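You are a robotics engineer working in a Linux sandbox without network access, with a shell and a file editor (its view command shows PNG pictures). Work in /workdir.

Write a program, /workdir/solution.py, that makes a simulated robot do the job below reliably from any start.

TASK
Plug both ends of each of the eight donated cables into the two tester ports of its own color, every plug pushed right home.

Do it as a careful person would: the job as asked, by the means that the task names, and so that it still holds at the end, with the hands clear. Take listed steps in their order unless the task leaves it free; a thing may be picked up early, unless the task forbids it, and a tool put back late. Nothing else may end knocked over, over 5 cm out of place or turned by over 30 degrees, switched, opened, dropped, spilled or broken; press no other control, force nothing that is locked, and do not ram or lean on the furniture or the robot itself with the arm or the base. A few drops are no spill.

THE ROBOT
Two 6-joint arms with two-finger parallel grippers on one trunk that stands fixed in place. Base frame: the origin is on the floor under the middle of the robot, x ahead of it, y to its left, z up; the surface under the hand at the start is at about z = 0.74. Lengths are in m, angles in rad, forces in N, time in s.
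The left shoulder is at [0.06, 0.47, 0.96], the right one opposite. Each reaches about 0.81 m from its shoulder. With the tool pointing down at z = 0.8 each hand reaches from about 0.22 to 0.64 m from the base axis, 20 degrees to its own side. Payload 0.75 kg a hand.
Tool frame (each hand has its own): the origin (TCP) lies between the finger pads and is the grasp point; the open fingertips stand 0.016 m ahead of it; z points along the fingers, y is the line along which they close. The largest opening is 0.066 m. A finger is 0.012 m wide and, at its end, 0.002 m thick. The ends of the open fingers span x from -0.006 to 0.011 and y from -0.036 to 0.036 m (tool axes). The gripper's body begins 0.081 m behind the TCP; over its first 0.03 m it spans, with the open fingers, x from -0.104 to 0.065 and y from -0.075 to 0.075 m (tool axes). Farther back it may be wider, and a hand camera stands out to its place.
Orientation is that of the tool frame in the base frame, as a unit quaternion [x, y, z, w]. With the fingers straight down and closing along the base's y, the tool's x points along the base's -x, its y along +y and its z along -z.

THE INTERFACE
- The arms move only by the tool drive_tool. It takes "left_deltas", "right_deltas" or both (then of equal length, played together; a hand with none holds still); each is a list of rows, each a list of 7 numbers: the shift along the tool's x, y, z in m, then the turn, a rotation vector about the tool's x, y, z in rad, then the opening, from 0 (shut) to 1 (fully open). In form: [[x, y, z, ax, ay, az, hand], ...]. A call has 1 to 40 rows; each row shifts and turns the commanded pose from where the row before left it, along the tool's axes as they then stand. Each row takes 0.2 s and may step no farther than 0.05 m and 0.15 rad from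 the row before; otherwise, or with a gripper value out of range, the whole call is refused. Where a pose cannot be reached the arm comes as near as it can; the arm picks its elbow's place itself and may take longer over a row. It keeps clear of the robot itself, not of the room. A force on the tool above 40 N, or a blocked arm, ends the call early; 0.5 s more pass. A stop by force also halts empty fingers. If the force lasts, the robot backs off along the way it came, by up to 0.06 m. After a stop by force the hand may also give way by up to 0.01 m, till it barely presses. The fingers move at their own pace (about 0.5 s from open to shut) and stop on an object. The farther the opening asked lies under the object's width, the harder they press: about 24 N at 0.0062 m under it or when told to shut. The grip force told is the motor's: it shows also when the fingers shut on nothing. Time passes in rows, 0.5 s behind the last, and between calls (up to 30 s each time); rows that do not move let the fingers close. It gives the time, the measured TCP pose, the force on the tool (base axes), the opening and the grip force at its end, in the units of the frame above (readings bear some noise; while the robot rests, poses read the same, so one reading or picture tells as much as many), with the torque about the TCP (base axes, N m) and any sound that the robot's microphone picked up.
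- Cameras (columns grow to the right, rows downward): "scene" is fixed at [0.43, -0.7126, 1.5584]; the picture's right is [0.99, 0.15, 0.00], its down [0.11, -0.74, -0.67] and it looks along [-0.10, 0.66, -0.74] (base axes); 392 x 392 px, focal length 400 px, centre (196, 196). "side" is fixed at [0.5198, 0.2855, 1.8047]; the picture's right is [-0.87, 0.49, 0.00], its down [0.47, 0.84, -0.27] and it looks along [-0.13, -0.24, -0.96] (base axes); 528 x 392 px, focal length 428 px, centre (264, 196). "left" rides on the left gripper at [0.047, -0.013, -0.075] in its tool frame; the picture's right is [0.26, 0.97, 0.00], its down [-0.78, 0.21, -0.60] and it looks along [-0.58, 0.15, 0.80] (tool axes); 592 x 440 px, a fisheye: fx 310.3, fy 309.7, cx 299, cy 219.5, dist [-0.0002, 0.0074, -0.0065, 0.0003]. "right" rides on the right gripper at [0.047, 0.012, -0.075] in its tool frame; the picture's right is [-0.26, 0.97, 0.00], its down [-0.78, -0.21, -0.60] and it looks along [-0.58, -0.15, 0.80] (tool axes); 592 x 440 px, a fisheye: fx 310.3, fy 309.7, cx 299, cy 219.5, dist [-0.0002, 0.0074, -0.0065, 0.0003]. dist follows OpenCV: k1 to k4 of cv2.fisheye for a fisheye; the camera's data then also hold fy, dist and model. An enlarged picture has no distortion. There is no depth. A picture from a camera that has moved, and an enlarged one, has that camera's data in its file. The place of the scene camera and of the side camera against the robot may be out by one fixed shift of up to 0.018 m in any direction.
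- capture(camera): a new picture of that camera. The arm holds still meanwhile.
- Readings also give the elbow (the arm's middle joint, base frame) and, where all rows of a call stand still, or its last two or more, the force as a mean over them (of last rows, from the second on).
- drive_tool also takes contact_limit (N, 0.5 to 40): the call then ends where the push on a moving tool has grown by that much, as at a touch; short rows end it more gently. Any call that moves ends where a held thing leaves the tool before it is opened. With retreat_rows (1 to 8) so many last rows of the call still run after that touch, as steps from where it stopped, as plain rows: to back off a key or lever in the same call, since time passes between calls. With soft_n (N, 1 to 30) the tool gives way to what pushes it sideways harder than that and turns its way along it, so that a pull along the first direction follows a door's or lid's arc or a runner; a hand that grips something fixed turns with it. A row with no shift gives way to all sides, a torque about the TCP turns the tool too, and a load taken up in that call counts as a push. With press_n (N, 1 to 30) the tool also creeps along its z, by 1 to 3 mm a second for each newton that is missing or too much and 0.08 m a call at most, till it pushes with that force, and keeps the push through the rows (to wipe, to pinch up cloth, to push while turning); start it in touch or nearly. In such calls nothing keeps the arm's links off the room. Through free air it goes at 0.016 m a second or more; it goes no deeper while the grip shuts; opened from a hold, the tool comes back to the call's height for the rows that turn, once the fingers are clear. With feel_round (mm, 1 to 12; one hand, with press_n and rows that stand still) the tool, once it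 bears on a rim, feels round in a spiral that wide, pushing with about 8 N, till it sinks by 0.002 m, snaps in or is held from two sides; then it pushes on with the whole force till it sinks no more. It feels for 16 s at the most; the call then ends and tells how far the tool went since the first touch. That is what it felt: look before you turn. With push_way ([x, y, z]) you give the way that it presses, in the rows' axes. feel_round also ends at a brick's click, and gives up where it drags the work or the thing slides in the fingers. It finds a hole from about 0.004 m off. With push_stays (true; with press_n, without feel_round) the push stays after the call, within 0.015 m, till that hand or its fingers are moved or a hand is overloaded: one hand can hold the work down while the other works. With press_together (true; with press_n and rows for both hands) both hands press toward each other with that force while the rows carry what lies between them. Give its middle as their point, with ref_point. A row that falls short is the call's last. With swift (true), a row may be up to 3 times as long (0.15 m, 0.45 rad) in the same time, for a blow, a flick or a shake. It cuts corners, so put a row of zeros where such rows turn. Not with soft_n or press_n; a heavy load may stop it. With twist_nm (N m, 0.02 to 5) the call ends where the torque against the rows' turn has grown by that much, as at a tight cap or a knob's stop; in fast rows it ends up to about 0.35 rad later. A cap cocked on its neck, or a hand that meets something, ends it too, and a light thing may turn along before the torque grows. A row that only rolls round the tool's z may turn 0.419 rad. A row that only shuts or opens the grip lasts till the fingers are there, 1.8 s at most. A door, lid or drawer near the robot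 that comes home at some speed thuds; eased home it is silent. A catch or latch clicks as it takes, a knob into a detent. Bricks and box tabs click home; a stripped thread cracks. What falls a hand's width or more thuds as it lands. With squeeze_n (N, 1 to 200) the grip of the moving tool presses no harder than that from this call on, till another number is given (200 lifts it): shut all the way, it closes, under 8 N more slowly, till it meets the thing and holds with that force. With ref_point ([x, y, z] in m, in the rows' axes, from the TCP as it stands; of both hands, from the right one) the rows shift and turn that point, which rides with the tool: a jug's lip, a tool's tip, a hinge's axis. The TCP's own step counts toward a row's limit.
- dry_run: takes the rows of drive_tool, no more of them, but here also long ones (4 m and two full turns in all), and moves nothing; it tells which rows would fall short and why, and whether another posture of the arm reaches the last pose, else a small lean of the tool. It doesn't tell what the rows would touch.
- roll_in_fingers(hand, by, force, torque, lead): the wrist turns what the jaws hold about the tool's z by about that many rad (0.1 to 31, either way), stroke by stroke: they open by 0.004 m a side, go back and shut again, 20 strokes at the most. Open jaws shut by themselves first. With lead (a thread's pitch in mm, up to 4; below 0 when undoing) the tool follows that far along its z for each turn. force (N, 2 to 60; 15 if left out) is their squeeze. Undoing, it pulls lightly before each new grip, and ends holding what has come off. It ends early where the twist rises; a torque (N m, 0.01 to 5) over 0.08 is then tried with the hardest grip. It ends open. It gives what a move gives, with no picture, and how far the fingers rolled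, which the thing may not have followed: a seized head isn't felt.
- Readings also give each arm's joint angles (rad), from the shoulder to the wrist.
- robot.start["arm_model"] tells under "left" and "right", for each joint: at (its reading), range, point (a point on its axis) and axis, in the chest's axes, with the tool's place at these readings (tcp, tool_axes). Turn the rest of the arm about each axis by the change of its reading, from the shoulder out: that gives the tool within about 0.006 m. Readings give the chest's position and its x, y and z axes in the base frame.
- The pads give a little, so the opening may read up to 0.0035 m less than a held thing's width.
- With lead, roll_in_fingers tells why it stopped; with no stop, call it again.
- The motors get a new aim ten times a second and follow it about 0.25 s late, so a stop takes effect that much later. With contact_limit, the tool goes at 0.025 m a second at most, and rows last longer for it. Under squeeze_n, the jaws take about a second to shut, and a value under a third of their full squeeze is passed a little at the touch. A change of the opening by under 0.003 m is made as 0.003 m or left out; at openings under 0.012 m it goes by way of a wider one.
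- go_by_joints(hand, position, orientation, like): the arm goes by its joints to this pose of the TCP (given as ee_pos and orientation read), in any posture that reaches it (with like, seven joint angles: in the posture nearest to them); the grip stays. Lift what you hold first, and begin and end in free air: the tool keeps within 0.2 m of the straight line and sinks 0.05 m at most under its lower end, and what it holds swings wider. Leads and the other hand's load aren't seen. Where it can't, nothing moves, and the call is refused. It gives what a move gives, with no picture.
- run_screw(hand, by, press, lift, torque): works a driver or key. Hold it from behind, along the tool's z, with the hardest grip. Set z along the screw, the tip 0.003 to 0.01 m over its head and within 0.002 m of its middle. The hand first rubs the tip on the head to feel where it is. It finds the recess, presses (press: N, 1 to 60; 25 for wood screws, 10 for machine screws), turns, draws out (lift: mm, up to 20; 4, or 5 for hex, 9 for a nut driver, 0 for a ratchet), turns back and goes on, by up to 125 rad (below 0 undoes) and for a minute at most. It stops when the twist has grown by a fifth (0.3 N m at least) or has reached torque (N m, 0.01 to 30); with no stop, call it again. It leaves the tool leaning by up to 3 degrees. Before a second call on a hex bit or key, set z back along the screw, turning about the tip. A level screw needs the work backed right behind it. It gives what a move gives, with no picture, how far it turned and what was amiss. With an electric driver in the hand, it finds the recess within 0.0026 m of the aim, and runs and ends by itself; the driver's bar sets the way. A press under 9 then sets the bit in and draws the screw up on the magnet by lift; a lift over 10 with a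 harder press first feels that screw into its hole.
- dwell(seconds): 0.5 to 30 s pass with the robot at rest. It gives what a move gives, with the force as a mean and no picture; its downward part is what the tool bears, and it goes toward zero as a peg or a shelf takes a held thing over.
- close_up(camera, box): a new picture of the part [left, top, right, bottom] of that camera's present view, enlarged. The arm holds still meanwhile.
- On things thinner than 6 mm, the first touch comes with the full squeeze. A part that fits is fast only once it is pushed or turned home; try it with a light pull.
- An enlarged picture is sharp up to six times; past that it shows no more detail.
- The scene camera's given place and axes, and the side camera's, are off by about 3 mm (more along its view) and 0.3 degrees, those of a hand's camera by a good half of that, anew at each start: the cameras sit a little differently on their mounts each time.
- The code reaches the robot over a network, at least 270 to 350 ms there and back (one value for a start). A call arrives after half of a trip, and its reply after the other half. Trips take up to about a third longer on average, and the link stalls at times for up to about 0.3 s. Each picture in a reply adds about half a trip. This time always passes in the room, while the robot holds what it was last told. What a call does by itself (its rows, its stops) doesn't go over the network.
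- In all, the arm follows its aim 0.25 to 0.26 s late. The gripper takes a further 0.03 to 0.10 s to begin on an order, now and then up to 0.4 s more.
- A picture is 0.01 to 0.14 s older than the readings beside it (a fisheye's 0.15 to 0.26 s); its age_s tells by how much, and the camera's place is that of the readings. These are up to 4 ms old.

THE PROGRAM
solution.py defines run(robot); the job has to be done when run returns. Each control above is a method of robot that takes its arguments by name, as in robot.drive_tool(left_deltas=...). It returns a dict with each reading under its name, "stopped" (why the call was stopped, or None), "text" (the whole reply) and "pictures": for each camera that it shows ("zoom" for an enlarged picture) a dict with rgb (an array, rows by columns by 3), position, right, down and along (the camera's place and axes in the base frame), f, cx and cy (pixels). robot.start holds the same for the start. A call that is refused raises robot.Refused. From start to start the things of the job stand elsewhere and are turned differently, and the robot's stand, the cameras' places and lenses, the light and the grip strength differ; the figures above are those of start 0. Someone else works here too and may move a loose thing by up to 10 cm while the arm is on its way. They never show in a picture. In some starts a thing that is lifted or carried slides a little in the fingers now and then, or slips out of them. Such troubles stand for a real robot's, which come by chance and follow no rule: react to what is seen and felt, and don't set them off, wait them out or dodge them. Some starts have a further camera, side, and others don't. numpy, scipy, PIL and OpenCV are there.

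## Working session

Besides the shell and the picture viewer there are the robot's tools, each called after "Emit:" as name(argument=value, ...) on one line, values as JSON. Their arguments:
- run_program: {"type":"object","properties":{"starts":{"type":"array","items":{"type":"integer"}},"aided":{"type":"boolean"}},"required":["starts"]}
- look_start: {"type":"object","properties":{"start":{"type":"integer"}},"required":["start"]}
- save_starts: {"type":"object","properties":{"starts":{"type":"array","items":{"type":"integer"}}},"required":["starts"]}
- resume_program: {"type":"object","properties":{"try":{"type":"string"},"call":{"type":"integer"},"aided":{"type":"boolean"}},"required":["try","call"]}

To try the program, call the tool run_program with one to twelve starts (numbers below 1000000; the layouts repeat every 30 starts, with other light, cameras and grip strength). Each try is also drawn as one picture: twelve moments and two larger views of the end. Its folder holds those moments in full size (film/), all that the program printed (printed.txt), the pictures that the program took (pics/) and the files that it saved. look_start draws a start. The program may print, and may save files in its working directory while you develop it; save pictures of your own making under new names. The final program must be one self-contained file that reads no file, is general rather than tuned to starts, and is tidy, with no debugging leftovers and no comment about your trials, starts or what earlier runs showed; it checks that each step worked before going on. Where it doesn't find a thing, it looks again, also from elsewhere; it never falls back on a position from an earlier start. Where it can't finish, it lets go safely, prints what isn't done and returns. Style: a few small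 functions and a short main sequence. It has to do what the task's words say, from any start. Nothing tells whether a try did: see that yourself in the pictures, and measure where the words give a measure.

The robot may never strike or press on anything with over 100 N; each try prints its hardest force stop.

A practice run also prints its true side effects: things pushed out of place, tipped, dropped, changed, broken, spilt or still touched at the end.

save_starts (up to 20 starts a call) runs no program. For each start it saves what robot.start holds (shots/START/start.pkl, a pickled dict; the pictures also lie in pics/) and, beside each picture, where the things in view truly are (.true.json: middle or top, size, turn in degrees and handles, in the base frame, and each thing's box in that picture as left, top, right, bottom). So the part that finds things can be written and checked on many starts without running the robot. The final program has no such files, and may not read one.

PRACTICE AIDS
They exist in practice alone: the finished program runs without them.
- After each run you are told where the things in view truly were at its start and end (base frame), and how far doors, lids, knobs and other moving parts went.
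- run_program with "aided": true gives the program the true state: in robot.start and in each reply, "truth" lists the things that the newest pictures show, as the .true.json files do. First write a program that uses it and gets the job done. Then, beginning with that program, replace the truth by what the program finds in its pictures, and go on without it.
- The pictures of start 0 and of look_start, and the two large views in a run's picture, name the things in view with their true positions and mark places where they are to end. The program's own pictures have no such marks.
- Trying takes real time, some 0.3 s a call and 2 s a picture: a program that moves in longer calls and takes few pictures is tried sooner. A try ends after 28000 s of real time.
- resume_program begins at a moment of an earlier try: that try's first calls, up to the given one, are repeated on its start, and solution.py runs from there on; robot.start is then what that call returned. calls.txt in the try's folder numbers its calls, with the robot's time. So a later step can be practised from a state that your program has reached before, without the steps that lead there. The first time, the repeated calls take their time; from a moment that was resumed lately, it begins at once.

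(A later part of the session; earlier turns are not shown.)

```bash
cd /workdir && ls && wc -l src/*.py && cat tools/build.sh tools/go.sh && cat src/a_base.py src/b_tester.py
```

```text
__pycache__
core.py
frozen
pics
runs
shots
solution.py
src
src_v1
src_v2
start0
tools
v
  160 src/a_base.py
  126 src/b_tester.py
   87 src/c_kin.py
  115 src/c_plug.py
   70 src/c_spot.py
  208 src/d_hand.py
  106 src/e_plan.py
  267 src/f_act.py
  256 src/g_job.py
   79 src/y_dev.py
 1474 total
#!/bin/bash
cd /workdir; cat src/[a-y]_*.py > core.py
#!/bin/bash
# freeze the present build and point solution.py at it; extra lines from $1
cd /workdir; bash tools/build.sh; python3 -c "import core" || exit 1
n=core_$(date +%d%H%M%S); cp core.py frozen/$n.py
printf "import sys; sys.path[:0]=['/workdir/frozen']\nfrom $n import *\n$1\n" > solution.py; cat solution.py
"""Plug both ends of eight cables into the tester ports of their own colour.

All work is done in the tester's frame: origin on the table under the middle of the port face,
x into the tester, y to the left, z up. Each hand camera finds its own pose from the printed face,
which corrects the arm's readings.
"""
from collections import Counter, namedtuple
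from itertools import chain

import cv2
import numpy as np
from scipy import ndimage
from scipy.spatial.transform import Rotation

COLOURS = ("red", "blue", "yellow", "green", "orange", "white", "purple", "pink")
HUES = (1, 222, 46, 133, 21, None, 267, 333)
WHITE, PINK, DARK, GREY = 5, 7, 8, 9

TABLE_Z = 0.74
FACE_HALF_LENGTH, FACE_BOTTOM, FACE_TOP = 0.378, 0.0012, 0.1088
PANEL_PITCH, PORT_OFFSET, PORT_Z = 0.09, 0.0225, 0.0515
PANEL_HALF, BEZEL_HALF = (0.0421, 0.01826), (0.0127, 0.0096)


# ---------------------------------------------------------------- geometry

def pose(position=(0, 0, 0), rotation=np.eye(3)):
    out = np.eye(4)
    out[:3, :3], out[:3, 3] = rotation, position
    return out


def turn(axis, angle):
    return Rotation.from_euler(axis, angle).as_matrix()


def twist(six):
    return pose(six[:3], Rotation.from_rotvec(six[3:6]).as_matrix())


def untwist(matrix):
    return np.r_[matrix[:3, 3], Rotation.from_matrix(matrix[:3, :3]).as_rotvec()]


def inverse(matrix):
    return pose(-matrix[:3, 3] @ matrix[:3, :3], matrix[:3, :3].T)


def carry(matrix, points):
    return np.asarray(points) @ matrix[:3, :3].T + matrix[:3, 3]


def unit(vectors):
    return vectors / np.maximum(np.linalg.norm(vectors, axis=-1, keepdims=True), 1e-12)


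def distance(one, other):
    return np.linalg.norm(one[:3, 3] - other[:3, 3])


def panel_y(colour):
    return (3.5 - colour) * PANEL_PITCH


def slopes(function, x):
    at = function(x)
    return at, np.transpose([(function(x + 1e-6 * e) - at) / 1e-6 for e in np.eye(len(x))])


def robust_fit(residuals, prior, scale, x, rounds=5):
    """Gauss-Newton from x with a Cauchy loss and a prior covariance about zero; gives the result and its covariance."""
    stiffness = np.linalg.inv(prior)
    for _ in range(rounds):
        r, jac = slopes(residuals, x)
        weight = 1 / (scale ** 2 + r ** 2)
        normal = jac.T @ (jac * weight[:, None]) + stiffness
        x = x - np.linalg.solve(normal, jac.T @ (weight * r) + stiffness @ x)
    return x, np.linalg.inv(normal)


def spread(*sigmas):
    return np.diag(np.hstack(sigmas) ** 2)


# ---------------------------------------------------------------- pictures

class View:
    """A colour-balanced picture with its lens and its pose."""

    def __init__(self, picture, gains=None):
        axes = np.array([picture["right"], picture["down"], picture["along"]], float).T
        self.read = pose(picture["position"], Rotation.from_matrix(axes).as_matrix())
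        self.pose = self.read
        self.focal = np.array([picture["f"], picture.get("fy", picture["f"])], float)
        self.centre = np.array([picture["cx"], picture["cy"]]) - 0.5
        self.dist = np.array(picture["dist"]) if picture.get("model") == "fisheye" else None
        raw = np.asarray(picture["rgb"], np.float32) / 255
        self.gains = grey_gains(raw) if gains is None else gains
        self.rgb = np.minimum(raw * self.gains, np.float32(self.gains.min()))
        self.size = np.array(raw.shape[1::-1])

    def bend(self, angle):
        return 1 + sum(k * angle ** (2 * i + 2) for i, k in enumerate(self.dist))

    def project(self, points, at=None):
        at = self.pose if at is None else at
        d = (np.asarray(points) - at[:3, 3]) @ at[:3, :3]
        if self.dist is None:
            return d[..., :2] / np.maximum(d[..., 2:], 1e-4) * self.focal + self.centre
        radius = np.maximum(np.hypot(d[..., 0], d[..., 1]), 1e-9)
        angle = np.minimum(np.arctan2(radius, d[..., 2]), 1.5)
        return d[..., :2] * (angle * self.bend(angle) / radius)[..., None] * self.focal + self.centre

    def hit(self, pixels, height):
        """Where the rays through these pixels meet the level plane at this height."""
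        flat = (np.asarray(pixels, float) - self.centre) / self.focal
        if self.dist is not None:
            radius = np.maximum(np.linalg.norm(flat, axis=-1, keepdims=True), 1e-9)
            flat = flat * np.tan(radius / self.bend(radius)) / radius
        rays = np.concatenate([flat, np.ones_like(flat[..., :1])], -1) @ self.pose[:3, :3].T
        return self.pose[:3, 3] + rays * (height - self.pose[2, 3]) / rays[..., 2:]

    def inside(self, pixels, margin=2):
        return np.all((pixels >= margin) & (pixels <= self.size - 1 - margin), axis=-1)

    def sample(self, pixels, image=None, how=cv2.INTER_LINEAR):
        pixels = np.asarray(pixels, np.float32)
        return cv2.remap(self.rgb if image is None else image, pixels[..., 0], pixels[..., 1], how)


def grey_gains(rgb):
    top, low = rgb.max(2), rgb.min(2)
    grey = rgb[(low > 0.7 * top) & (top > 0.3) & (top < 0.93)]
    if len(grey) < 500:
        return np.ones(3, np.float32)
    tint = np.median(grey / grey.mean(1, keepdims=True), axis=0)
    return (1 / tint).astype(np.float32)


def classify(rgb):
    """Gives each pixel a cable colour, DARK or GREY. White is left to the caller: it depends on the surroundings."""
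    hue, saturation, value = np.moveaxis(cv2.cvtColor(np.ascontiguousarray(rgb), cv2.COLOR_RGB2HSV), -1, 0)
    labels = np.where(value < 0.3, DARK, GREY).astype(np.uint8)
    vivid = saturation * value > 0.09
    for colour, (below, above, least) in {0: (12, 9, 0.45), 1: (20, 17, 0.35), 2: (11, 18, 0.42), 3: (25, 22, 0.3),
                                          4: (10, 12, 0.52), 6: (20, 22, 0.3), 7: (25, 14, 0.17)}.items():
        off = (hue - HUES[colour] + 180) % 360 - 180
        labels[vivid & (off > -below) & (off < above) & (saturation > least)] = colour
    return labels


def find_steps(signal, width):
    """Strength and sub-sample place of each falling step along the rows of signal."""
    kernel = np.r_[np.ones(width), 0, -np.ones(width)] / width
    drop = ndimage.correlate1d(signal, kernel, axis=1, mode="nearest")
    before, after = np.roll(drop, 1, 1), np.roll(drop, -1, 1)
    peak = (drop >= before) & (drop > after)
    peak[:, :width + 1] = peak[:, -width - 1:] = False
    shift = 0.5 * (before - after) / np.minimum(before + after - 2 * drop, -1e-6)
    return np.where(peak, drop, 0), np.arange(signal.shape[1]) + np.clip(shift, -0.5, 0.5)


# ---------------------------------------------------------------- the tester

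def face_edges():
    """Points on the face's printed edges, their bright-to-dark directions and the colour of the bright side."""
    rows = []

    def rectangle(y, half, sign, colour, corner):
        for side in (-1, 1):
            rows.extend((y + t, PORT_Z + side * half[1], 0, side * sign, colour)
                        for t in np.arange(corner - half[0], half[0] - corner + 1e-4, 0.0035))
            rows.extend((y + side * half[0], PORT_Z + t, side * sign, 0, colour)
                        for t in np.arange(corner - half[1], half[1] - corner + 1e-4, 0.0025))

    for colour in range(8):
        rectangle(panel_y(colour), PANEL_HALF, 1, colour, 0.0057)
        for side in (-1, 1):
            rectangle(panel_y(colour) + side * PORT_OFFSET, BEZEL_HALF, -1, colour, 0.0039)
    for y in np.arange(-0.37, 0.371, 0.005):
        rows += [(y, FACE_BOTTOM, 0, 1, GREY), (y, FACE_TOP, 0, -1, GREY)]
    rows = np.array(rows)
    flat = np.zeros((len(rows), 1))
    colours = np.where(rows[:, 4] == WHITE, GREY, rows[:, 4]).astype(int)
    return np.hstack([flat, rows[:, :2]]), np.hstack([flat, rows[:, 2:4]]), colours


FACE_POINTS, FACE_NORMALS, FACE_COLOURS = face_edges()


def match_face(view, reach):
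    """Looks up to reach pixels either side of each model edge for the real one."""
    pixels = view.project(FACE_POINTS)
    along = view.project(FACE_POINTS + 1e-4 * np.cross(FACE_NORMALS, (1, 0, 0))) - pixels
    across = view.project(FACE_POINTS + 1e-4 * FACE_NORMALS) - pixels
    normals = unit(along[:, ::-1] * (1, -1))
    scale = np.sum(normals * across, axis=1) * 10
    normals *= np.sign(scale)[:, None]
    index = np.flatnonzero(view.inside(pixels, 4) & (abs(scale) > 0.3))
    if not len(index):
        return index, np.zeros((0, 2)), np.zeros((0, 2))
    offsets = np.arange(-reach - 4, reach + 4.1, 0.5)
    profile = view.sample(pixels[index, None] + normals[index, None] * offsets[:, None])
    value = profile.max(2)
    strength, place = find_steps(value, 3)
    bright, dark = np.roll(value, 5, 1), np.roll(value, -5, 1)
    labels = np.roll(classify(profile), 5, 1)
    strength *= (labels == FACE_COLOURS[index, None]) & (bright > 1.4 * dark) & (dark > 0.02)
    strength *= abs(offsets) <= reach
    best = np.argmax(np.minimum(strength, 0.1) * (1 - 0.3 * abs(offsets) / reach) + 0.02 * strength, axis=1)
    rows = np.arange(len(index))
    found = strength[rows, best] > 0.03
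    index, shift = index[found], offsets[0] + 0.5 * place[rows, best][found]
    return index, pixels[index] + normals[index] * shift[:, None], normals[index]


def snap_face(view, reach):
    """Turns the view by up to reach pixels so that the panels' colours lie inside their model edges."""
    panel = abs(FACE_POINTS[:, 2] - PORT_Z) < 0.03
    bright = view.project((FACE_POINTS - 0.0025 * FACE_NORMALS)[panel])
    dark = view.project((FACE_POINTS + 0.0025 * FACE_NORMALS)[panel])
    seen = view.inside(bright, -reach) & (np.linalg.norm(bright - dark, axis=1) > 1.5)
    labels = np.pad(classify(view.rgb), 3 * reach + 200, constant_values=DARK)
    shifts = np.stack(np.meshgrid(*[np.arange(-reach, reach + 1, 2)] * 2), -1).reshape(-1, 2)

    def shows(pixels):
        at = np.clip(np.rint(pixels[seen]), -2 * reach - 190, view.size + 2 * reach + 190).astype(int)
        at = at[None] + shifts[:, None] + 3 * reach + 200
        return labels[at[..., 1], at[..., 0]] == FACE_COLOURS[panel][seen]

    score = (shows(bright) & ~shows(dark)) @ np.where(FACE_COLOURS[panel][seen] == GREY, 0.4, 1)
    du, dv = shifts[np.argmax(score * (1 - 0.2 * np.linalg.norm(shifts, axis=1) / reach))] / view.focal
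    view.pose = view.pose @ twist([0, 0, 0, dv, -du, 0])


def track_face(view, expected, prior, reaches):
    """Fits the view's pose to the face, as a step from the expected pose.

    Gives the step, its covariance, and how many coloured edge points agree with it.
    """
    step, doubt, agree = untwist(inverse(expected) @ view.pose), prior, 0
    for reach in reaches:
        index, pixels, normals = match_face(view, reach)
        if len(index) < 12:
            return step, prior, 0

        def residuals(x):
            return np.sum((view.project(FACE_POINTS[index], expected @ twist(x)) - pixels) * normals, axis=1)

        step, doubt = robust_fit(residuals, prior, max(0.25 * reach, 0.7), step)
        view.pose = expected @ twist(step)
        agree = np.sum((abs(residuals(step)) < 0.8) & (FACE_COLOURS[index] != GREY))
    return step, doubt, agree


def search_tester(view):
    """Candidate poses of the tester in the base frame, best first, from the colours of its panels and top strips."""
    points, colours = [], []
    for colour in (c for c in range(8) if c != WHITE):
        y = panel_y(colour)
        points += [(0, y + dy, PORT_Z + dz) for dy, dz in ((0, 0), (-0.03, 0.014), (0.03, -0.014))]
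        points += [(0.016, y + dy, FACE_TOP) for dy in (-0.03, 0, 0.03)]
        colours += [colour] * 6
    labels = classify(view.rgb)
    maps = np.array([cv2.GaussianBlur((labels == c).astype(np.float32), (0, 0), 2.5) for c in range(8)])
    maps = np.minimum(maps, 0.5)
    shifts = np.stack(np.meshgrid(np.arange(0.36, 0.76, 0.007), np.arange(-0.3, 0.3, 0.01),
                                  TABLE_Z + np.array([-0.02, 0, 0.02])), -1).reshape(-1, 3)
    found = []
    for yaw in np.radians(np.arange(-24, 25, 3)):
        pixels = view.project((np.array(points) @ turn("z", yaw).T)[None] + shifts[:, None])
        column, row = np.moveaxis(np.clip(np.rint(pixels), 0, view.size - 1).astype(int), -1, 0)
        score = (maps[colours, row, column] * view.inside(pixels)).sum(1)
        found.append((score.max(), pose(shifts[score.argmax()], turn("z", yaw))))
    return [where for _, where in sorted(found, key=lambda item: -item[0])[:4]]


def locate_tester(view):
    """Sets the view's pose with no prior knowledge; gives the number of edge points that agree."""
    results = []
    for where in search_tester(view):
        view.pose = inverse(where) @ view.read
        agree = track_face(view, view.pose, spread([0.02] * 3, [0.05] * 3), (8, 6, 4, 3, 2, 2))[2]
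        results.append((agree, view.pose))
    agree, view.pose = max(results, key=lambda item: item[0])
    return agree
```

```bash
cd /workdir && cat src/c_kin.py src/c_plug.py src/c_spot.py
```

```text
# ---------------------------------------------------------------- kinematics

class Chain:
    """The six moving joints of an arm, in the base frame."""

    def __init__(self, start, side):
        model = start["arm_model"][side]
        self.used = [i for i, axis in enumerate(model["axis"]) if np.any(axis)]
        chest = pose(start["chest position"], np.array(start["chest axes"]).T)
        self.home, self.limits = np.array(model["at"])[self.used], np.array(model["range"])[self.used]
        self.axes = unit(np.array(model["axis"])[self.used] @ chest[:3, :3].T)
        self.points = carry(chest, np.array(model["point"])[self.used])
        self.tool = chest @ pose(model["tcp"], Rotation.from_matrix(np.array(model["tool_axes"]).T).as_matrix())

    def forward(self, angles):
        """The tool's pose and its Jacobian (shift, then turn, in base axes)."""
        moved, axes, points = np.eye(4), [], []
        turns = Rotation.from_rotvec(self.axes * (angles - self.home)[:, None]).as_matrix()
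        for axis, point, rotation in zip(self.axes, self.points, turns):
            axes.append(moved[:3, :3] @ axis)
            points.append(carry(moved, point))
            moved = moved @ pose(point - rotation @ point, rotation)
        tool = moved @ self.tool
        return tool, np.vstack([np.cross(axes, tool[:3, 3] - points).T, np.transpose(axes)])

    def solve(self, target, angles):
        """Joint angles near the given ones for a tool pose, and how far they miss it."""
        for _ in range(25):
            tool, jac = self.forward(angles)
            error = np.r_[target[:3, 3] - tool[:3, 3], Rotation.from_matrix(target[:3, :3] @ tool[:3, :3].T).as_rotvec()]
            miss = np.linalg.norm(error * (1, 1, 1, 0.2, 0.2, 0.2))
            if miss < 2e-6:
                break
            step = np.linalg.solve(jac.T @ jac + 1e-5 * np.eye(6), jac.T @ error)
            angles = np.clip(angles + step * min(1, 0.4 / max(abs(step).max(), 1e-9)), *self.limits.T)
        return angles, miss


class Calibration:
    """Learns, from every picture of the tester, how an arm's readings are off.

    The errors are the base's place in the tester's frame, an offset of each joint and the camera's seat.
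    """

    def __init__(self, chain, view):
        self.chain, self.base = chain, view.pose @ inverse(view.read)
        self.errors = np.zeros(18)
        self.doubt = spread([0.04] * 3, [0.1] * 3, [0.015, 0.015, 0.015, 0.06, 0.04, 0.04], [0.0017] * 3, [0.003] * 3)

    def origin(self):
        return self.base @ twist(self.errors[:6])

    def tool(self, angles, errors=None):
        """Where the tool truly stands, in the tester's frame, at these joint readings."""
        errors = self.errors if errors is None else errors
        return self.base @ twist(errors[:6]) @ self.chain.forward(angles + errors[6:12])[0]

    def angles(self, tool, near):
        """The joint readings that put the tool there, and how far they miss it."""
        angles, miss = self.chain.solve(inverse(self.origin()) @ tool, near + self.errors[6:12])
        return angles - self.errors[6:12], miss

    def camera(self, view, angles, errors=None):
        errors = self.errors if errors is None else errors
        return self.tool(angles, errors) @ twist(errors[12:]) @ inverse(self.chain.forward(angles)[0]) @ view.read

    def learn(self, view, angles):
        """Sets the view's pose, from the tester's face if it shows; tells whether it did."""
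        self.doubt[6:12, 6:12] += spread([0.0002] * 6)
        view.pose = expected = self.camera(view, angles)
        _, jac = slopes(lambda x: untwist(inverse(expected) @ self.camera(view, angles, x)), self.errors)
        prior = jac @ self.doubt @ jac.T + spread([0.0004] * 3, [0.0015] * 3)
        for search in (np.trace(prior[:3, :3]) > 0.003 ** 2, True):
            view.pose = expected
            if search:
                snap_face(view, 50)
            step, doubt, agree = track_face(view, expected, prior, (10, 6, 4, 3, 2, 2) if search else (5, 3, 2))
            self.last = (agree, step, step @ np.linalg.solve(prior, step))
            if agree >= 25 and step @ np.linalg.solve(prior, step) < 60:
                gain = self.doubt @ jac.T @ np.linalg.inv(prior)
                self.errors = self.errors + gain @ step
                self.doubt = self.doubt - gain @ (prior - doubt) @ gain.T
                return True
        view.pose = expected
        return False


# ---------------------------------------------------------------- plugs

Kind = namedtuple("Kind", "name round width height tip")
USB_A = Kind("USB-A", False, 0.017, 0.0109, 0.009)
USB_C = Kind("USB-C", False, 0.014, 0.0102, 0.006)
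NETWORK = Kind("network", False, 0.015, 0.0138, 0.013)
VIDEO = Kind("video", False, 0.021, 0.0118, 0.009)
SMALL_JACK = Kind("small jack", True, 0.0122, 0.0122, 0.014)
LARGE_JACK = Kind("large jack", True, 0.0147, 0.0147, 0.030)
BARREL = Kind("barrel", True, 0.0128, 0.0128, 0.010)
PORT_KINDS = ((USB_A, USB_C), (NETWORK,) * 2, (SMALL_JACK,) * 2, (VIDEO,) * 2,
              (LARGE_JACK,) * 2, (USB_C,) * 2, (BARREL,) * 2, (USB_A, BARREL))
HALF_BODY, SLEEVE_LENGTH, CORNER = 0.014, 0.012, 0.0019


def ring(x, radius, count=32):
    angles = np.arange(count) * 2 * np.pi / count
    return np.c_[np.full(count, x), radius * np.cos(angles), radius * np.sin(angles)]


def body_points(kind):
    """Points whose hull is the plug's body; the origin is its middle, x points to the tip."""
    core = np.array([HALF_BODY, kind.width / 2, kind.height / 2]) - CORNER
    if kind.round:
        front = [ring(core[0] + CORNER * np.sin(a), core[1] + CORNER * np.cos(a)) for a in np.linspace(0, np.pi / 2, 4)]
        return np.vstack(front + [ring(-0.0123, kind.width / 2), ring(-HALF_BODY, core[1])])
    eighth = unit(np.array([(i, j, 4 - i - j) for i in range(5) for j in range(5 - i)], float))
    signs = np.array([(i, j, k) for i in (-1, 1) for j in (-1, 1) for k in (-1, 1)])
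    return ((core + CORNER * eighth)[None] * signs[:, None]).reshape(-1, 3)


SLEEVE = np.vstack([ring(-HALF_BODY, 0.0044, 12), ring(-HALF_BODY - SLEEVE_LENGTH, 0.0028, 12)])


def outline(view, kind, where, count=120):
    """Evenly spaced points of the body's silhouette: in the plug's frame, in the picture, and their outward normals."""
    points = body_points(kind)
    pixels = view.project(carry(where, points))
    hull = cv2.convexHull(pixels.astype(np.float32), returnPoints=False)[:, 0]
    hull = np.r_[hull, hull[0]]
    sides = np.diff(pixels[hull], axis=0)
    run = np.r_[0, np.cumsum(np.linalg.norm(sides, axis=1))]
    at = (np.arange(count) + 0.5) * run[-1] / count
    points = np.transpose([np.interp(at, run, axis) for axis in points[hull].T])
    normals = unit(sides[np.searchsorted(run, at) - 1][:, ::-1] * (1, -1))
    pixels = view.project(carry(where, points))
    normals *= np.sign(np.sum(normals * (pixels - pixels.mean(0)), axis=1))[:, None]
    sleeve = cv2.convexHull(view.project(carry(where, SLEEVE)).astype(np.float32))
    free = np.array([cv2.pointPolygonTest(sleeve, (float(u), float(v)), True) < -0.008 * run[-1] for u, v in pixels])
    keep = free & view.inside(pixels, 3)
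    return points[keep], pixels[keep], normals[keep]


def colour_signal(rgb, colour):
    """How strongly each pixel shows the given cable colour."""
    if colour == WHITE:
        return 2 * rgb.min(-1) - rgb.max(-1)
    pure = cv2.cvtColor(np.float32([[[HUES[colour], 1, 1]]]), cv2.COLOR_HSV2RGB)[0, 0]
    axis = unit(pure - pure.mean())
    chroma = rgb - rgb.mean(-1, keepdims=True)
    along = chroma @ axis
    return along - 2 * np.maximum(abs(chroma @ np.cross(axis, unit(np.ones(3)))) - 0.15 * along, 0)


def match_outline(view, colour, kind, where, reach, part):
    """Finds the body's real edge within reach (m) of each silhouette point of that part: all, ends or rear."""
    points, pixels, normals = outline(view, kind, where)
    if part != "all":
        across = unit(view.project(carry(where, points + (0, 1e-4, 0))) - pixels)
        clear = (points[:, 0] < -0.009) | (abs(np.sum(across * normals, axis=1)) < 0.5 if part == "ends" else points[:, 0] < -0.004)
        points, pixels, normals = points[clear], pixels[clear], normals[clear]
    if not len(points):
        return points, pixels, normals
    per_metre = view.focal[0] / np.linalg.norm(where[:3, 3] - view.pose[:3, 3])
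    pace = max(0.5, per_metre * reach / 25)
    reach, width = max(reach * per_metre, 2), int(np.clip(2.5 / pace, 2, 4))
    offsets = np.arange(-reach - (width + 2) * pace, reach + (width + 2.5) * pace, pace)
    signal = colour_signal(view.sample(pixels[:, None] + normals[:, None] * offsets[:, None]), colour)
    strength, place = find_steps(ndimage.gaussian_filter1d(signal, 0.7 / pace, axis=1), width)
    level = np.percentile(signal[:, 0], 70)
    if colour == WHITE:
        strength *= np.roll(signal, width, 1) > 0.6 * level
    else:
        strength *= np.roll(signal, -2 * width, 1) < 0.6 * np.roll(signal, 2 * width, 1)
    best, rows = np.argmax(strength * (1 - 0.4 * abs(offsets) / reach), axis=1), np.arange(len(points))
    found = strength[rows, best] > max(0.025, (0.05 if colour == WHITE else 0.15) * level)
    shift = offsets[0] + pace * place[rows, best]
    return points[found], (pixels + normals * shift[:, None])[found], normals[found]


def fit_plug(views, colour, kind, where, slack, reaches, part="all", pivot=0.0):
    """Moves a plug's pose, within slack (its own axes), onto its silhouettes; gives the pose and the share that agrees.

    It turns about the point at pivot on its axis. A seventh unknown lets the silhouette swell or shrink a little,
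    as it does with light and blur.
    """
    step, share, hinge = np.zeros(7), 0.0, pose(pivot * np.eye(3)[0])
    scales = [view.focal[0] / distance(where, view.pose) for view in views]

    def moved(x):
        return where @ hinge @ twist(x) @ inverse(hinge)

    def residuals(x):
        return np.hstack([np.sum((view.project(carry(moved(x), points)) - pixels) * normals, axis=1) / scale + x[6]
                          for view, scale, (points, pixels, normals) in zip(views, scales, edges)])

    for reach in reaches:
        edges = [match_outline(view, colour, kind, moved(step), reach, part) for view in views]
        if sum(len(points) for points, _, _ in edges) < 12:
            return where, 0.0
        step, _ = robust_fit(residuals, spread(slack, 5e-5), max(0.2 * reach, 0.7 / min(scales)), step)
        share = np.sum(abs(residuals(step)) < max(0.0003, 0.8 / min(scales))) / 120 / len(views)
    return moved(step), share


# ---------------------------------------------------------------- the table from above

class TableMap:
    """What a view shows on the table, as colour labels on a millimetre grid; rows run along x, columns along y."""

    ORIGIN, SHAPE = np.array([-0.42, -0.56]), (460, 1120)

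    def __init__(self, view):
        x, y = np.indices(self.SHAPE) * 0.001 + self.ORIGIN[:, None, None]
        pixels = view.project(np.dstack([x, y, np.full(self.SHAPE, 0.006)]))
        rgb = view.sample(pixels)
        self.labels = classify(rgb)
        self.seen = view.inside(pixels) & ((x < -0.006) | (abs(y) > FACE_HALF_LENGTH + 0.01))
        light = cv2.GaussianBlur(rgb.min(2), (0, 0), 0.7)
        plain = ndimage.binary_erosion((self.labels == GREY) & self.seen, iterations=2)
        unshaded = cv2.morphologyEx(np.where(plain, light, 1), cv2.MORPH_CLOSE, np.ones((9, 9)))
        table = cv2.morphologyEx(unshaded, cv2.MORPH_OPEN, np.ones((41, 41)))
        self.labels[(self.labels == GREY) & (light > 1.13 * table + 0.01)] = WHITE
        chroma = np.ptp(rgb, axis=2)
        self.labels[(self.labels == PINK) & (chroma < 0.5 * cv2.dilate(chroma, np.ones((5, 5))))] = GREY
        self.labels[~self.seen] = DARK
        self.things = self.labels < DARK

    def cells(self, points):
        return np.clip(np.rint((points[..., :2] - self.ORIGIN) * 1000), 0, np.array(self.SHAPE) - 1).astype(int)

    def erase(self, view, points):
        """Takes the hull of these points, as the view shows it, out of things."""
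        corners = self.cells(view.hit(view.project(points), 0.006))[:, ::-1].astype(np.int32)
        mask = cv2.fillConvexPoly(np.zeros(self.SHAPE, np.uint8), cv2.convexHull(corners), 1)
        self.things &= ~ndimage.binary_dilation(mask, iterations=2)

    def read(self, grid, points):
        return grid[tuple(np.moveaxis(self.cells(points), -1, 0))]


def patch(x_range, y_range, mirror=False):
    points = np.mgrid[x_range[0]:x_range[1] + 0.1:2, y_range[0]:y_range[1] + 0.1:2].reshape(2, -1).T / 1000
    return np.vstack([points, points * (1, -1)]) if mirror else points


def spot_plugs(table, colour):
    """Rough poses of this colour's plugs, each with its score, best first."""
    gaps = ndimage.label(table.labels != colour)[0]
    mine = ((gaps == 0) | (np.bincount(gaps.ravel()) < 400)[gaps]).astype(np.float32)
    bulk = cv2.GaussianBlur(mine, (0, 0), 4)
    evidence = cv2.GaussianBlur(np.maximum(mine, 0.4 * (table.labels != GREY), dtype=np.float32), (0, 0), 0.8)
    half = 500 * max(kind.width for kind in PORT_KINDS[colour])
    core = 500 * min(kind.width for kind in PORT_KINDS[colour]) // 1 - 1
    parts = ((patch((-11, 11), (-core, core)), 1), (patch((-11, 11), (half + 2, half + 4), True), -0.5),
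             (patch((-24, -16), (-1, 1)), 0.3), (patch((-26, -19), (6, 8), True), -0.3),
             (patch((16, 20), (-4, 4)), -0.4))
    points = np.vstack([part for part, _ in parts])
    weights = np.hstack([np.full(len(part), weight / len(part)) for part, weight in parts])
    yaws, shifts = np.radians(np.arange(-180, 180, 7.5)), np.mgrid[-9:10:1.5, -9:10:1.5].reshape(2, -1).T / 1000
    turned = np.array([points @ turn("z", yaw)[:2, :2].T for yaw in yaws])
    peaks = np.argwhere((bulk > 0.5) & (bulk == cv2.dilate(bulk, np.ones((11, 11)))))
    lumpy = bulk - cv2.GaussianBlur(mine, (0, 0), 14)
    found = []
    for peak in peaks[np.argsort(-lumpy[tuple(peaks.T)])][:10] * 0.001 + table.ORIGIN:
        score = table.read(evidence, peak + shifts[:, None, None] + turned) @ weights
        shift, yaw = np.unravel_index(score.argmax(), score.shape)
        found.append((score.max(), pose([*(peak + shifts[shift]), 0.006], turn("z", yaws[yaw]))))
    kept = []
    for score, where in sorted(found, key=lambda item: -item[0]):
        if score > 0.75 and all(np.linalg.norm(where[:2, 3] - other[:2, 3]) > 0.012 for _, other in kept):
            kept.append((score, where))
    return kept
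```

```bash
cd /workdir && cat src/d_hand.py src/e_plan.py
```

```text
# ---------------------------------------------------------------- the arms

FULL_OPENING, TRAVEL_Z = 0.066, 0.1
FINGERS_DOWN = np.diag([-1.0, 1.0, -1.0])
FORWARD, UP = np.array([1.0, 0, 0]), np.array([0, 0, 1.0])
READY = np.array([0.3, 0.2, 1.4, 0, 1.2, 0.3])
STIFFNESS = np.array([80, 230, 220, 60, 60, 20.0])
FRICTION = np.array([0.005, 0.013, 0.009, 0.004, 0.004, 0.004])
SAG = np.array([0, -0.006, 0, 0, 0, 0])
RUN_UP = np.array([0.016, 0.044, 0.028, 0.016, 0.016, 0.016])
PAD = np.array([0.003, 0, 0.0135])
FINGER_TIPS = np.array([(x, y, 0.0175) for x in (0.001, 0.008) for y in (-0.012, 0.012)])
HAND_POINTS = np.array([(x, y, -0.081) for x in np.linspace(-0.104, 0.065, 18) for y in (-0.075, 0, 0.075)]
                       + [(0.001 - 0.027 * t, y * (0.016 + 0.019 * t), 0.0175 - 0.072 * t)
                          for t in np.linspace(0.15, 1, 9) for y in (-1, 1)])
GUARD_POINTS = np.array([(0.068 * t * k, y * (0.047 + 0.033 * min(1, 1.3 * t)) * (1 - 0.75 * k * t), 0.015 - 0.096 * t - back)
                         for t in np.linspace(0, 1, 7) for y in (-1, 1) for k in (0, 1) for back in (0, 0.02)]
                        + [(0.04, 0, -0.14)])
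STAND_FRONT, STAND_TOP = 0.181, 0.843


class Setback(Exception):
    """A step didn't work out; the hand lets go and the job goes on from a fresh look."""


class Mirage(Setback):
    """What was taken for a plug from afar isn't there."""


def tool_pose(position, yaw=0.0, tilt=0.0):
    """The fingers point down, leaning forward by tilt, with the camera behind them."""
    return pose(position, turn("z", yaw) @ turn("y", -tilt) @ FINGERS_DOWN)


def shifted(where, shift):
    return pose(shift) @ where


def at_height(where, height):
    return shifted(where, UP * (height - where[2, 3]))


def is_clear(tool):
    """Whether the hand keeps off the tester and the table."""
    x, y, z = carry(tool, HAND_POINTS).T
    return z.min() > 0.004 and not np.any((x > -0.003) & (z < FACE_TOP + 0.003) & (abs(y) < FACE_HALF_LENGTH + 0.01))


def is_off_stand(read):
    """Whether the robot lets the hand come to this pose (base frame), so near to its own stand."""
    x, _, z = carry(read, GUARD_POINTS).T
    return not np.any((x < STAND_FRONT) & (z < STAND_TOP))


def is_upright(angles):
    """Whether the wrist is bent its usual way."""
    return angles[4] > 0.18 and abs(angles[3]) < (1.1 if angles[2] > 2.2 else 1.7)


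class Hand:
    """One arm, its camera and the plug that it holds.

    Poses are in the tester's frame, but for read and aim, which are the robot's own, and held, which is in the tool's.
    """

    def __init__(self, robot, side):
        self.robot, self.side, self.chain = robot, side, Chain(robot.start, side)
        self.sign = 1 if side == "left" else -1
        self.snapped = self.parked = False
        self.plug = self.held = None
        self.bias = 0.0003
        self.take(robot.start)
        self.aim, self.opening = self.read, FULL_OPENING
        self.view, self.seen_from = View(robot.start["pictures"][side]), self.angles
        locate_tester(self.view)
        self.calibration = Calibration(self.chain, self.view)
        self.calibration.learn(self.view, self.angles)

    def take(self, reply):
        self.reply = reply
        self.read = pose(reply[self.side + "_ee_pos"], Rotation.from_quat(reply[self.side + "_orientation"]).as_matrix())
        self.angles = self.chain.solve(self.read, np.array(reply[self.side + "_joint angles"])[self.chain.used])[0]
        self.width, self.wrench = reply[self.side + "_width"], np.r_[reply[self.side + "_force"], reply[self.side + "_torque"]]
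        self.snapped |= any(line.startswith("heard") and "snap" in line for line in reply["text"].splitlines())

    @property
    def pose(self):
        return self.calibration.tool(self.angles)

    def angles_for(self, target, near=None):
        return self.calibration.angles(target, self.angles if near is None else near)[0]

    def effort(self, tool):
        """How hard a pose is to work in: chiefly the joints' friction as a force at the tool."""
        if not is_clear(tool):
            return np.inf
        angles, miss = self.calibration.angles(tool, READY)
        read, jac = self.chain.forward(angles)
        if miss > 1e-4 or not is_upright(angles) or not is_off_stand(read) or angles[2] > 2.8 or abs(angles[5]) > 2.9:
            return np.inf
        levers = np.linalg.norm(np.linalg.pinv(jac)[:, :3], axis=1)
        return levers @ (STIFFNESS * FRICTION) + 30 * max(0, 0.45 - angles[4])

    def drive(self, steps, **options):
        """Gives the reason if the move was stopped."""
        self.parked = False
        for first in range(0, len(steps), 40):
            rows = [[float(v) for v in (*step, self.opening / FULL_OPENING)] for step in steps[first:first + 40]]
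            self.take(self.robot.drive_tool(**{self.side + "_deltas": rows}, **options))
            for row in rows:
                self.aim = self.aim @ twist(row)
            if self.reply["stopped"]:
                self.aim = self.read
                break
        return self.reply["stopped"]

    def command(self, *postures, stride=0.025, rest=1, **options):
        """Sends the tool along straight lines through the poses of these joint angles."""
        now, steps = self.aim, []
        for angles in postures:
            target = self.chain.forward(angles)[0]
            shift, spin = target[:3, 3] - now[:3, 3], untwist(inverse(now) @ target)[3:]
            count = int(max(np.linalg.norm(shift) / stride, np.linalg.norm(spin) / 0.1)) + 1
            for i in range(count):
                axes = now[:3, :3] @ Rotation.from_rotvec(spin * i / count).as_matrix()
                steps.append(np.r_[shift @ axes, spin] / count)
            now = target
        return self.drive(steps + [np.zeros(6)] * rest, **options)

    def follow(self, *postures, **options):
        if self.command(*postures, **options):
            raise Setback(self.reply["stopped"])

    def move(self, *targets, **options):
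        """Goes through these poses to within some millimetres, leading each joint by its usual friction."""
        last, postures = self.angles, []
        for target in targets:
            angles = self.angles_for(target, last)
            postures.append(angles + SAG + FRICTION * np.clip((angles - last) / 0.004, -1, 1))
            last = angles
        self.follow(*postures, **options)
        if self.misses(targets[-1]) > 0.008:  #DEV
            print("   missed by %.0f" % (1000 * self.misses(targets[-1])), LOG["calls"])  #DEV
        if self.misses(targets[-1]) > 0.025:
            raise Setback("the arm fell short")

    def bring(self, *places, stride=0.015):
        """Takes the held plug through these poses."""
        self.move(*(place @ inverse(self.held) for place in places), stride=stride)

    def straighten(self, target):
        """Goes to target by the joints, into the usual posture."""
        angles = self.angles_for(target, READY)
        tool, like = self.chain.forward(angles)[0], np.zeros(7)
        like[self.chain.used] = angles
        self.take(self.robot.go_by_joints(hand=self.side, position=tool[:3, 3].tolist(), like=like.tolist(),
                                          orientation=Rotation.from_matrix(tool[:3, :3]).as_quat().tolist()))
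        self.aim = tool
        self.travel(target)

    def travel(self, target):
        """Goes to target over everything that lies or hangs in front of the tester.

        What it misses by in free air shows how the robot's commanded pose has drifted from aim.
        """
        self.move(*(at_height(end, TRAVEL_Z) for end in (self.pose, target) if end[2, 3] < TRAVEL_Z - 0.02), target)
        drift = self.angles - self.angles_for(target)
        self.aim = self.chain.forward(self.chain.solve(self.aim, self.angles)[0] + 0.4 * drift)[0]

    def misses(self, target):
        return np.linalg.norm(untwist(inverse(target) @ self.pose) * (1, 1, 1, 0.04, 0.04, 0.04))

    def arrive(self, target, way, tolerance, tries=4):
        """Comes to target along way, again and again, till the joints' friction is made up for.

        Gives the joint lead that does so.
        """
        goal = self.angles_for(target)
        signs = np.sign(self.angles_for(shifted(target, 0.003 * way), goal) - goal)
        lead, run_up = SAG + FRICTION * signs, RUN_UP * signs
        for _ in range(tries):
            self.follow(goal + lead - run_up, goal + lead, stride=0.01, soft_n=30)
            lead = lead + goal - self.angles
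            if self.misses(target) < tolerance:
                break
        return lead

    def grip(self, opening):
        self.opening = opening
        self.drive([np.zeros(6)] * 3)

    def look(self):
        self.view, self.seen_from = View(self.robot.capture(camera=self.side)["pictures"][self.side]), self.angles
        self.calibration.learn(self.view, self.angles)
        return self.view

    def look_at(self, point, half):
        """An enlarged picture of what lies within half (m) of the point."""
        view = self.view
        camera = self.pose @ inverse(self.calibration.tool(self.seen_from)) @ view.pose
        size = min(half * view.focal[0] / np.linalg.norm(point - camera[:3, 3]), 200)
        centre = np.clip(view.project(point, camera), size, view.size - size)
        box = [int(v) for v in np.r_[centre - size, centre + size]]
        zoom = View(self.robot.close_up(camera=self.side, box=box)["pictures"]["zoom"], view.gains)
        zoom.pose = self.calibration.camera(zoom, self.angles)
        return zoom


# ---------------------------------------------------------------- planning

Plug = namedtuple("Plug", "colour kind where")
Port = namedtuple("Port", "colour side")
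TILTS = np.radians(np.arange(10, 46, 5))
ALL_TILTS = np.radians([-30, -20, -10, 0, 7, 15, 22, 30, 40])
ON_BODY, ON_SLEEVE = -0.002, -HALF_BODY - 0.007
LANE_HALF, LOOP_X, BACK_X = 0.05, -0.19, -0.215


def ports_of(colour):
    return [Port(colour, 1), Port(colour, -1)]


def port_pose(port):
    return pose([0, panel_y(port.colour) + port.side * PORT_OFFSET, PORT_Z])


def port_kind(port):
    return PORT_KINDS[port.colour][port.side < 0]


def seated(port, depth=None, roll=0.0, yaw=0.0, droop=0.0):
    """The pose of a port's plug with its tip this deep in; right home if no depth is given."""
    tip = port_kind(port).tip
    return (port_pose(port) @ twist([0, 0, 0, 0, -droop, yaw])
            @ pose([(tip if depth is None else depth) - tip - HALF_BODY, 0, 0], turn("x", roll)))


def tip_of(where, port):
    """Where the tip of a plug is, from the mouth of its port."""
    return carry(inverse(port_pose(port)) @ where, [HALF_BODY + port_kind(port).tip, 0, 0])


def heading(where):
    return np.arctan2(where[1, 0], where[0, 0])


def top_up(where, kind):
    """The pose, rolled about the plug's axis so that its z leaves the side that is most nearly on top."""
    roll = np.arctan2(where[2, 1], where[2, 2])
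    return where @ pose(rotation=turn("x", -roll if kind.round else -np.pi / 2 * round(roll / (np.pi / 2))))


def hold(tilt, along=ON_BODY):
    """The tool's pose in the frame of a plug that lies between the pads."""
    return tool_pose([along, 0, 0], 0, tilt) @ pose(-PAD)


def grip_pose(where, tilt, along=ON_BODY):
    tool = where @ hold(tilt, along)
    return shifted(tool, where[:3, 2] / where[2, 2] * max(0, 0.0015 - carry(tool, FINGER_TIPS)[:, 2].min()))


def in_lane(points, colour):
    """Whether a plug there would lie under this colour's cable once that is plugged in."""
    return (abs(points[..., 1] - panel_y(colour)) < LANE_HALF) & (points[..., 0] > LOOP_X)


def port_efforts(hand, port, holding=hold):
    """For each tilt of the fingers, the least effort of pushing the plug in and the roll that gives it."""
    rolls = np.radians([0, -12, 12, -24, 24] if port_kind(port).round or holding is not hold else [0])
    return [min((hand.effort(seated(port, None, roll) @ holding(tilt)) + 6 * abs(roll) + 3 * abs(tilt - 0.4), roll)
                for roll in rolls) for tilt in TILTS]


def plan_insertion(hand, where, efforts):
    """The effort, tilt and roll with which this hand best takes a plug and pushes it in."""
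    return min((max(effort, 0.75 * hand.effort(grip_pose(where, tilt))) + 0.2 * effort, tilt, roll)
               if effort < np.inf else (np.inf, tilt, roll) for tilt, (effort, roll) in zip(TILTS, efforts))


def skewed(where, skew):
    """The pose, turned by skew toward the straight ahead."""
    return pose(where[:3, 3], turn("z", -np.sign(heading(where)) * skew) @ where[:3, :3])


def plan_handling(hand, where, place=None, along=ON_BODY):
    """The effort, tilt and skew with which this hand best takes a plug and lays it down at place.

    Fingers that stand askew turn the plug as they shut.
    """
    laying = [0 if place is None else hand.effort(grip_pose(place, tilt, along)) for tilt in ALL_TILTS]
    return min((max(hand.effort(grip_pose(skewed(where, skew), tilt, along)), 1.5 * other - 15)
                + 3 * abs(tilt - 0.2) + 40 * skew, tilt, skew)
               for skew in (0, 0.4, 0.8) for tilt, other in zip(ALL_TILTS, laying))


def half_width(kind, along):
    return 0.0045 if along < -HALF_BODY else kind.width / 2


def finger_gaps(table, plug, along):
    """How much of the table is free on the left and on the right of a plug, where the fingers come down."""
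    gaps = np.arange(0.0015, 0.0121, 0.0005)
    x, y = np.meshgrid(along + np.linspace(-0.007, 0.006, 14), half_width(plug.kind, along) + gaps)
    taken = [table.read(table.things, carry(plug.where, np.dstack([x, side * y, 0 * x]))).mean(1) > 0.2 for side in (1, -1)]
    return np.array([gaps[np.argmax(np.r_[row[:-1], True])] for row in taken])


def plan_grip(table, plug):
    """The place along a plug where the fingers have the most room; on its sleeve only if its body is hemmed in."""
    costs = {ON_BODY: 0, -0.005: 0.4, 0.001: 0.4, -0.008: 1, ON_SLEEVE: 7}
    return min(costs, key=lambda along: costs[along] + np.sum((500 * np.maximum(0.0085 - finger_gaps(table, plug, along), 0)) ** 2))
```

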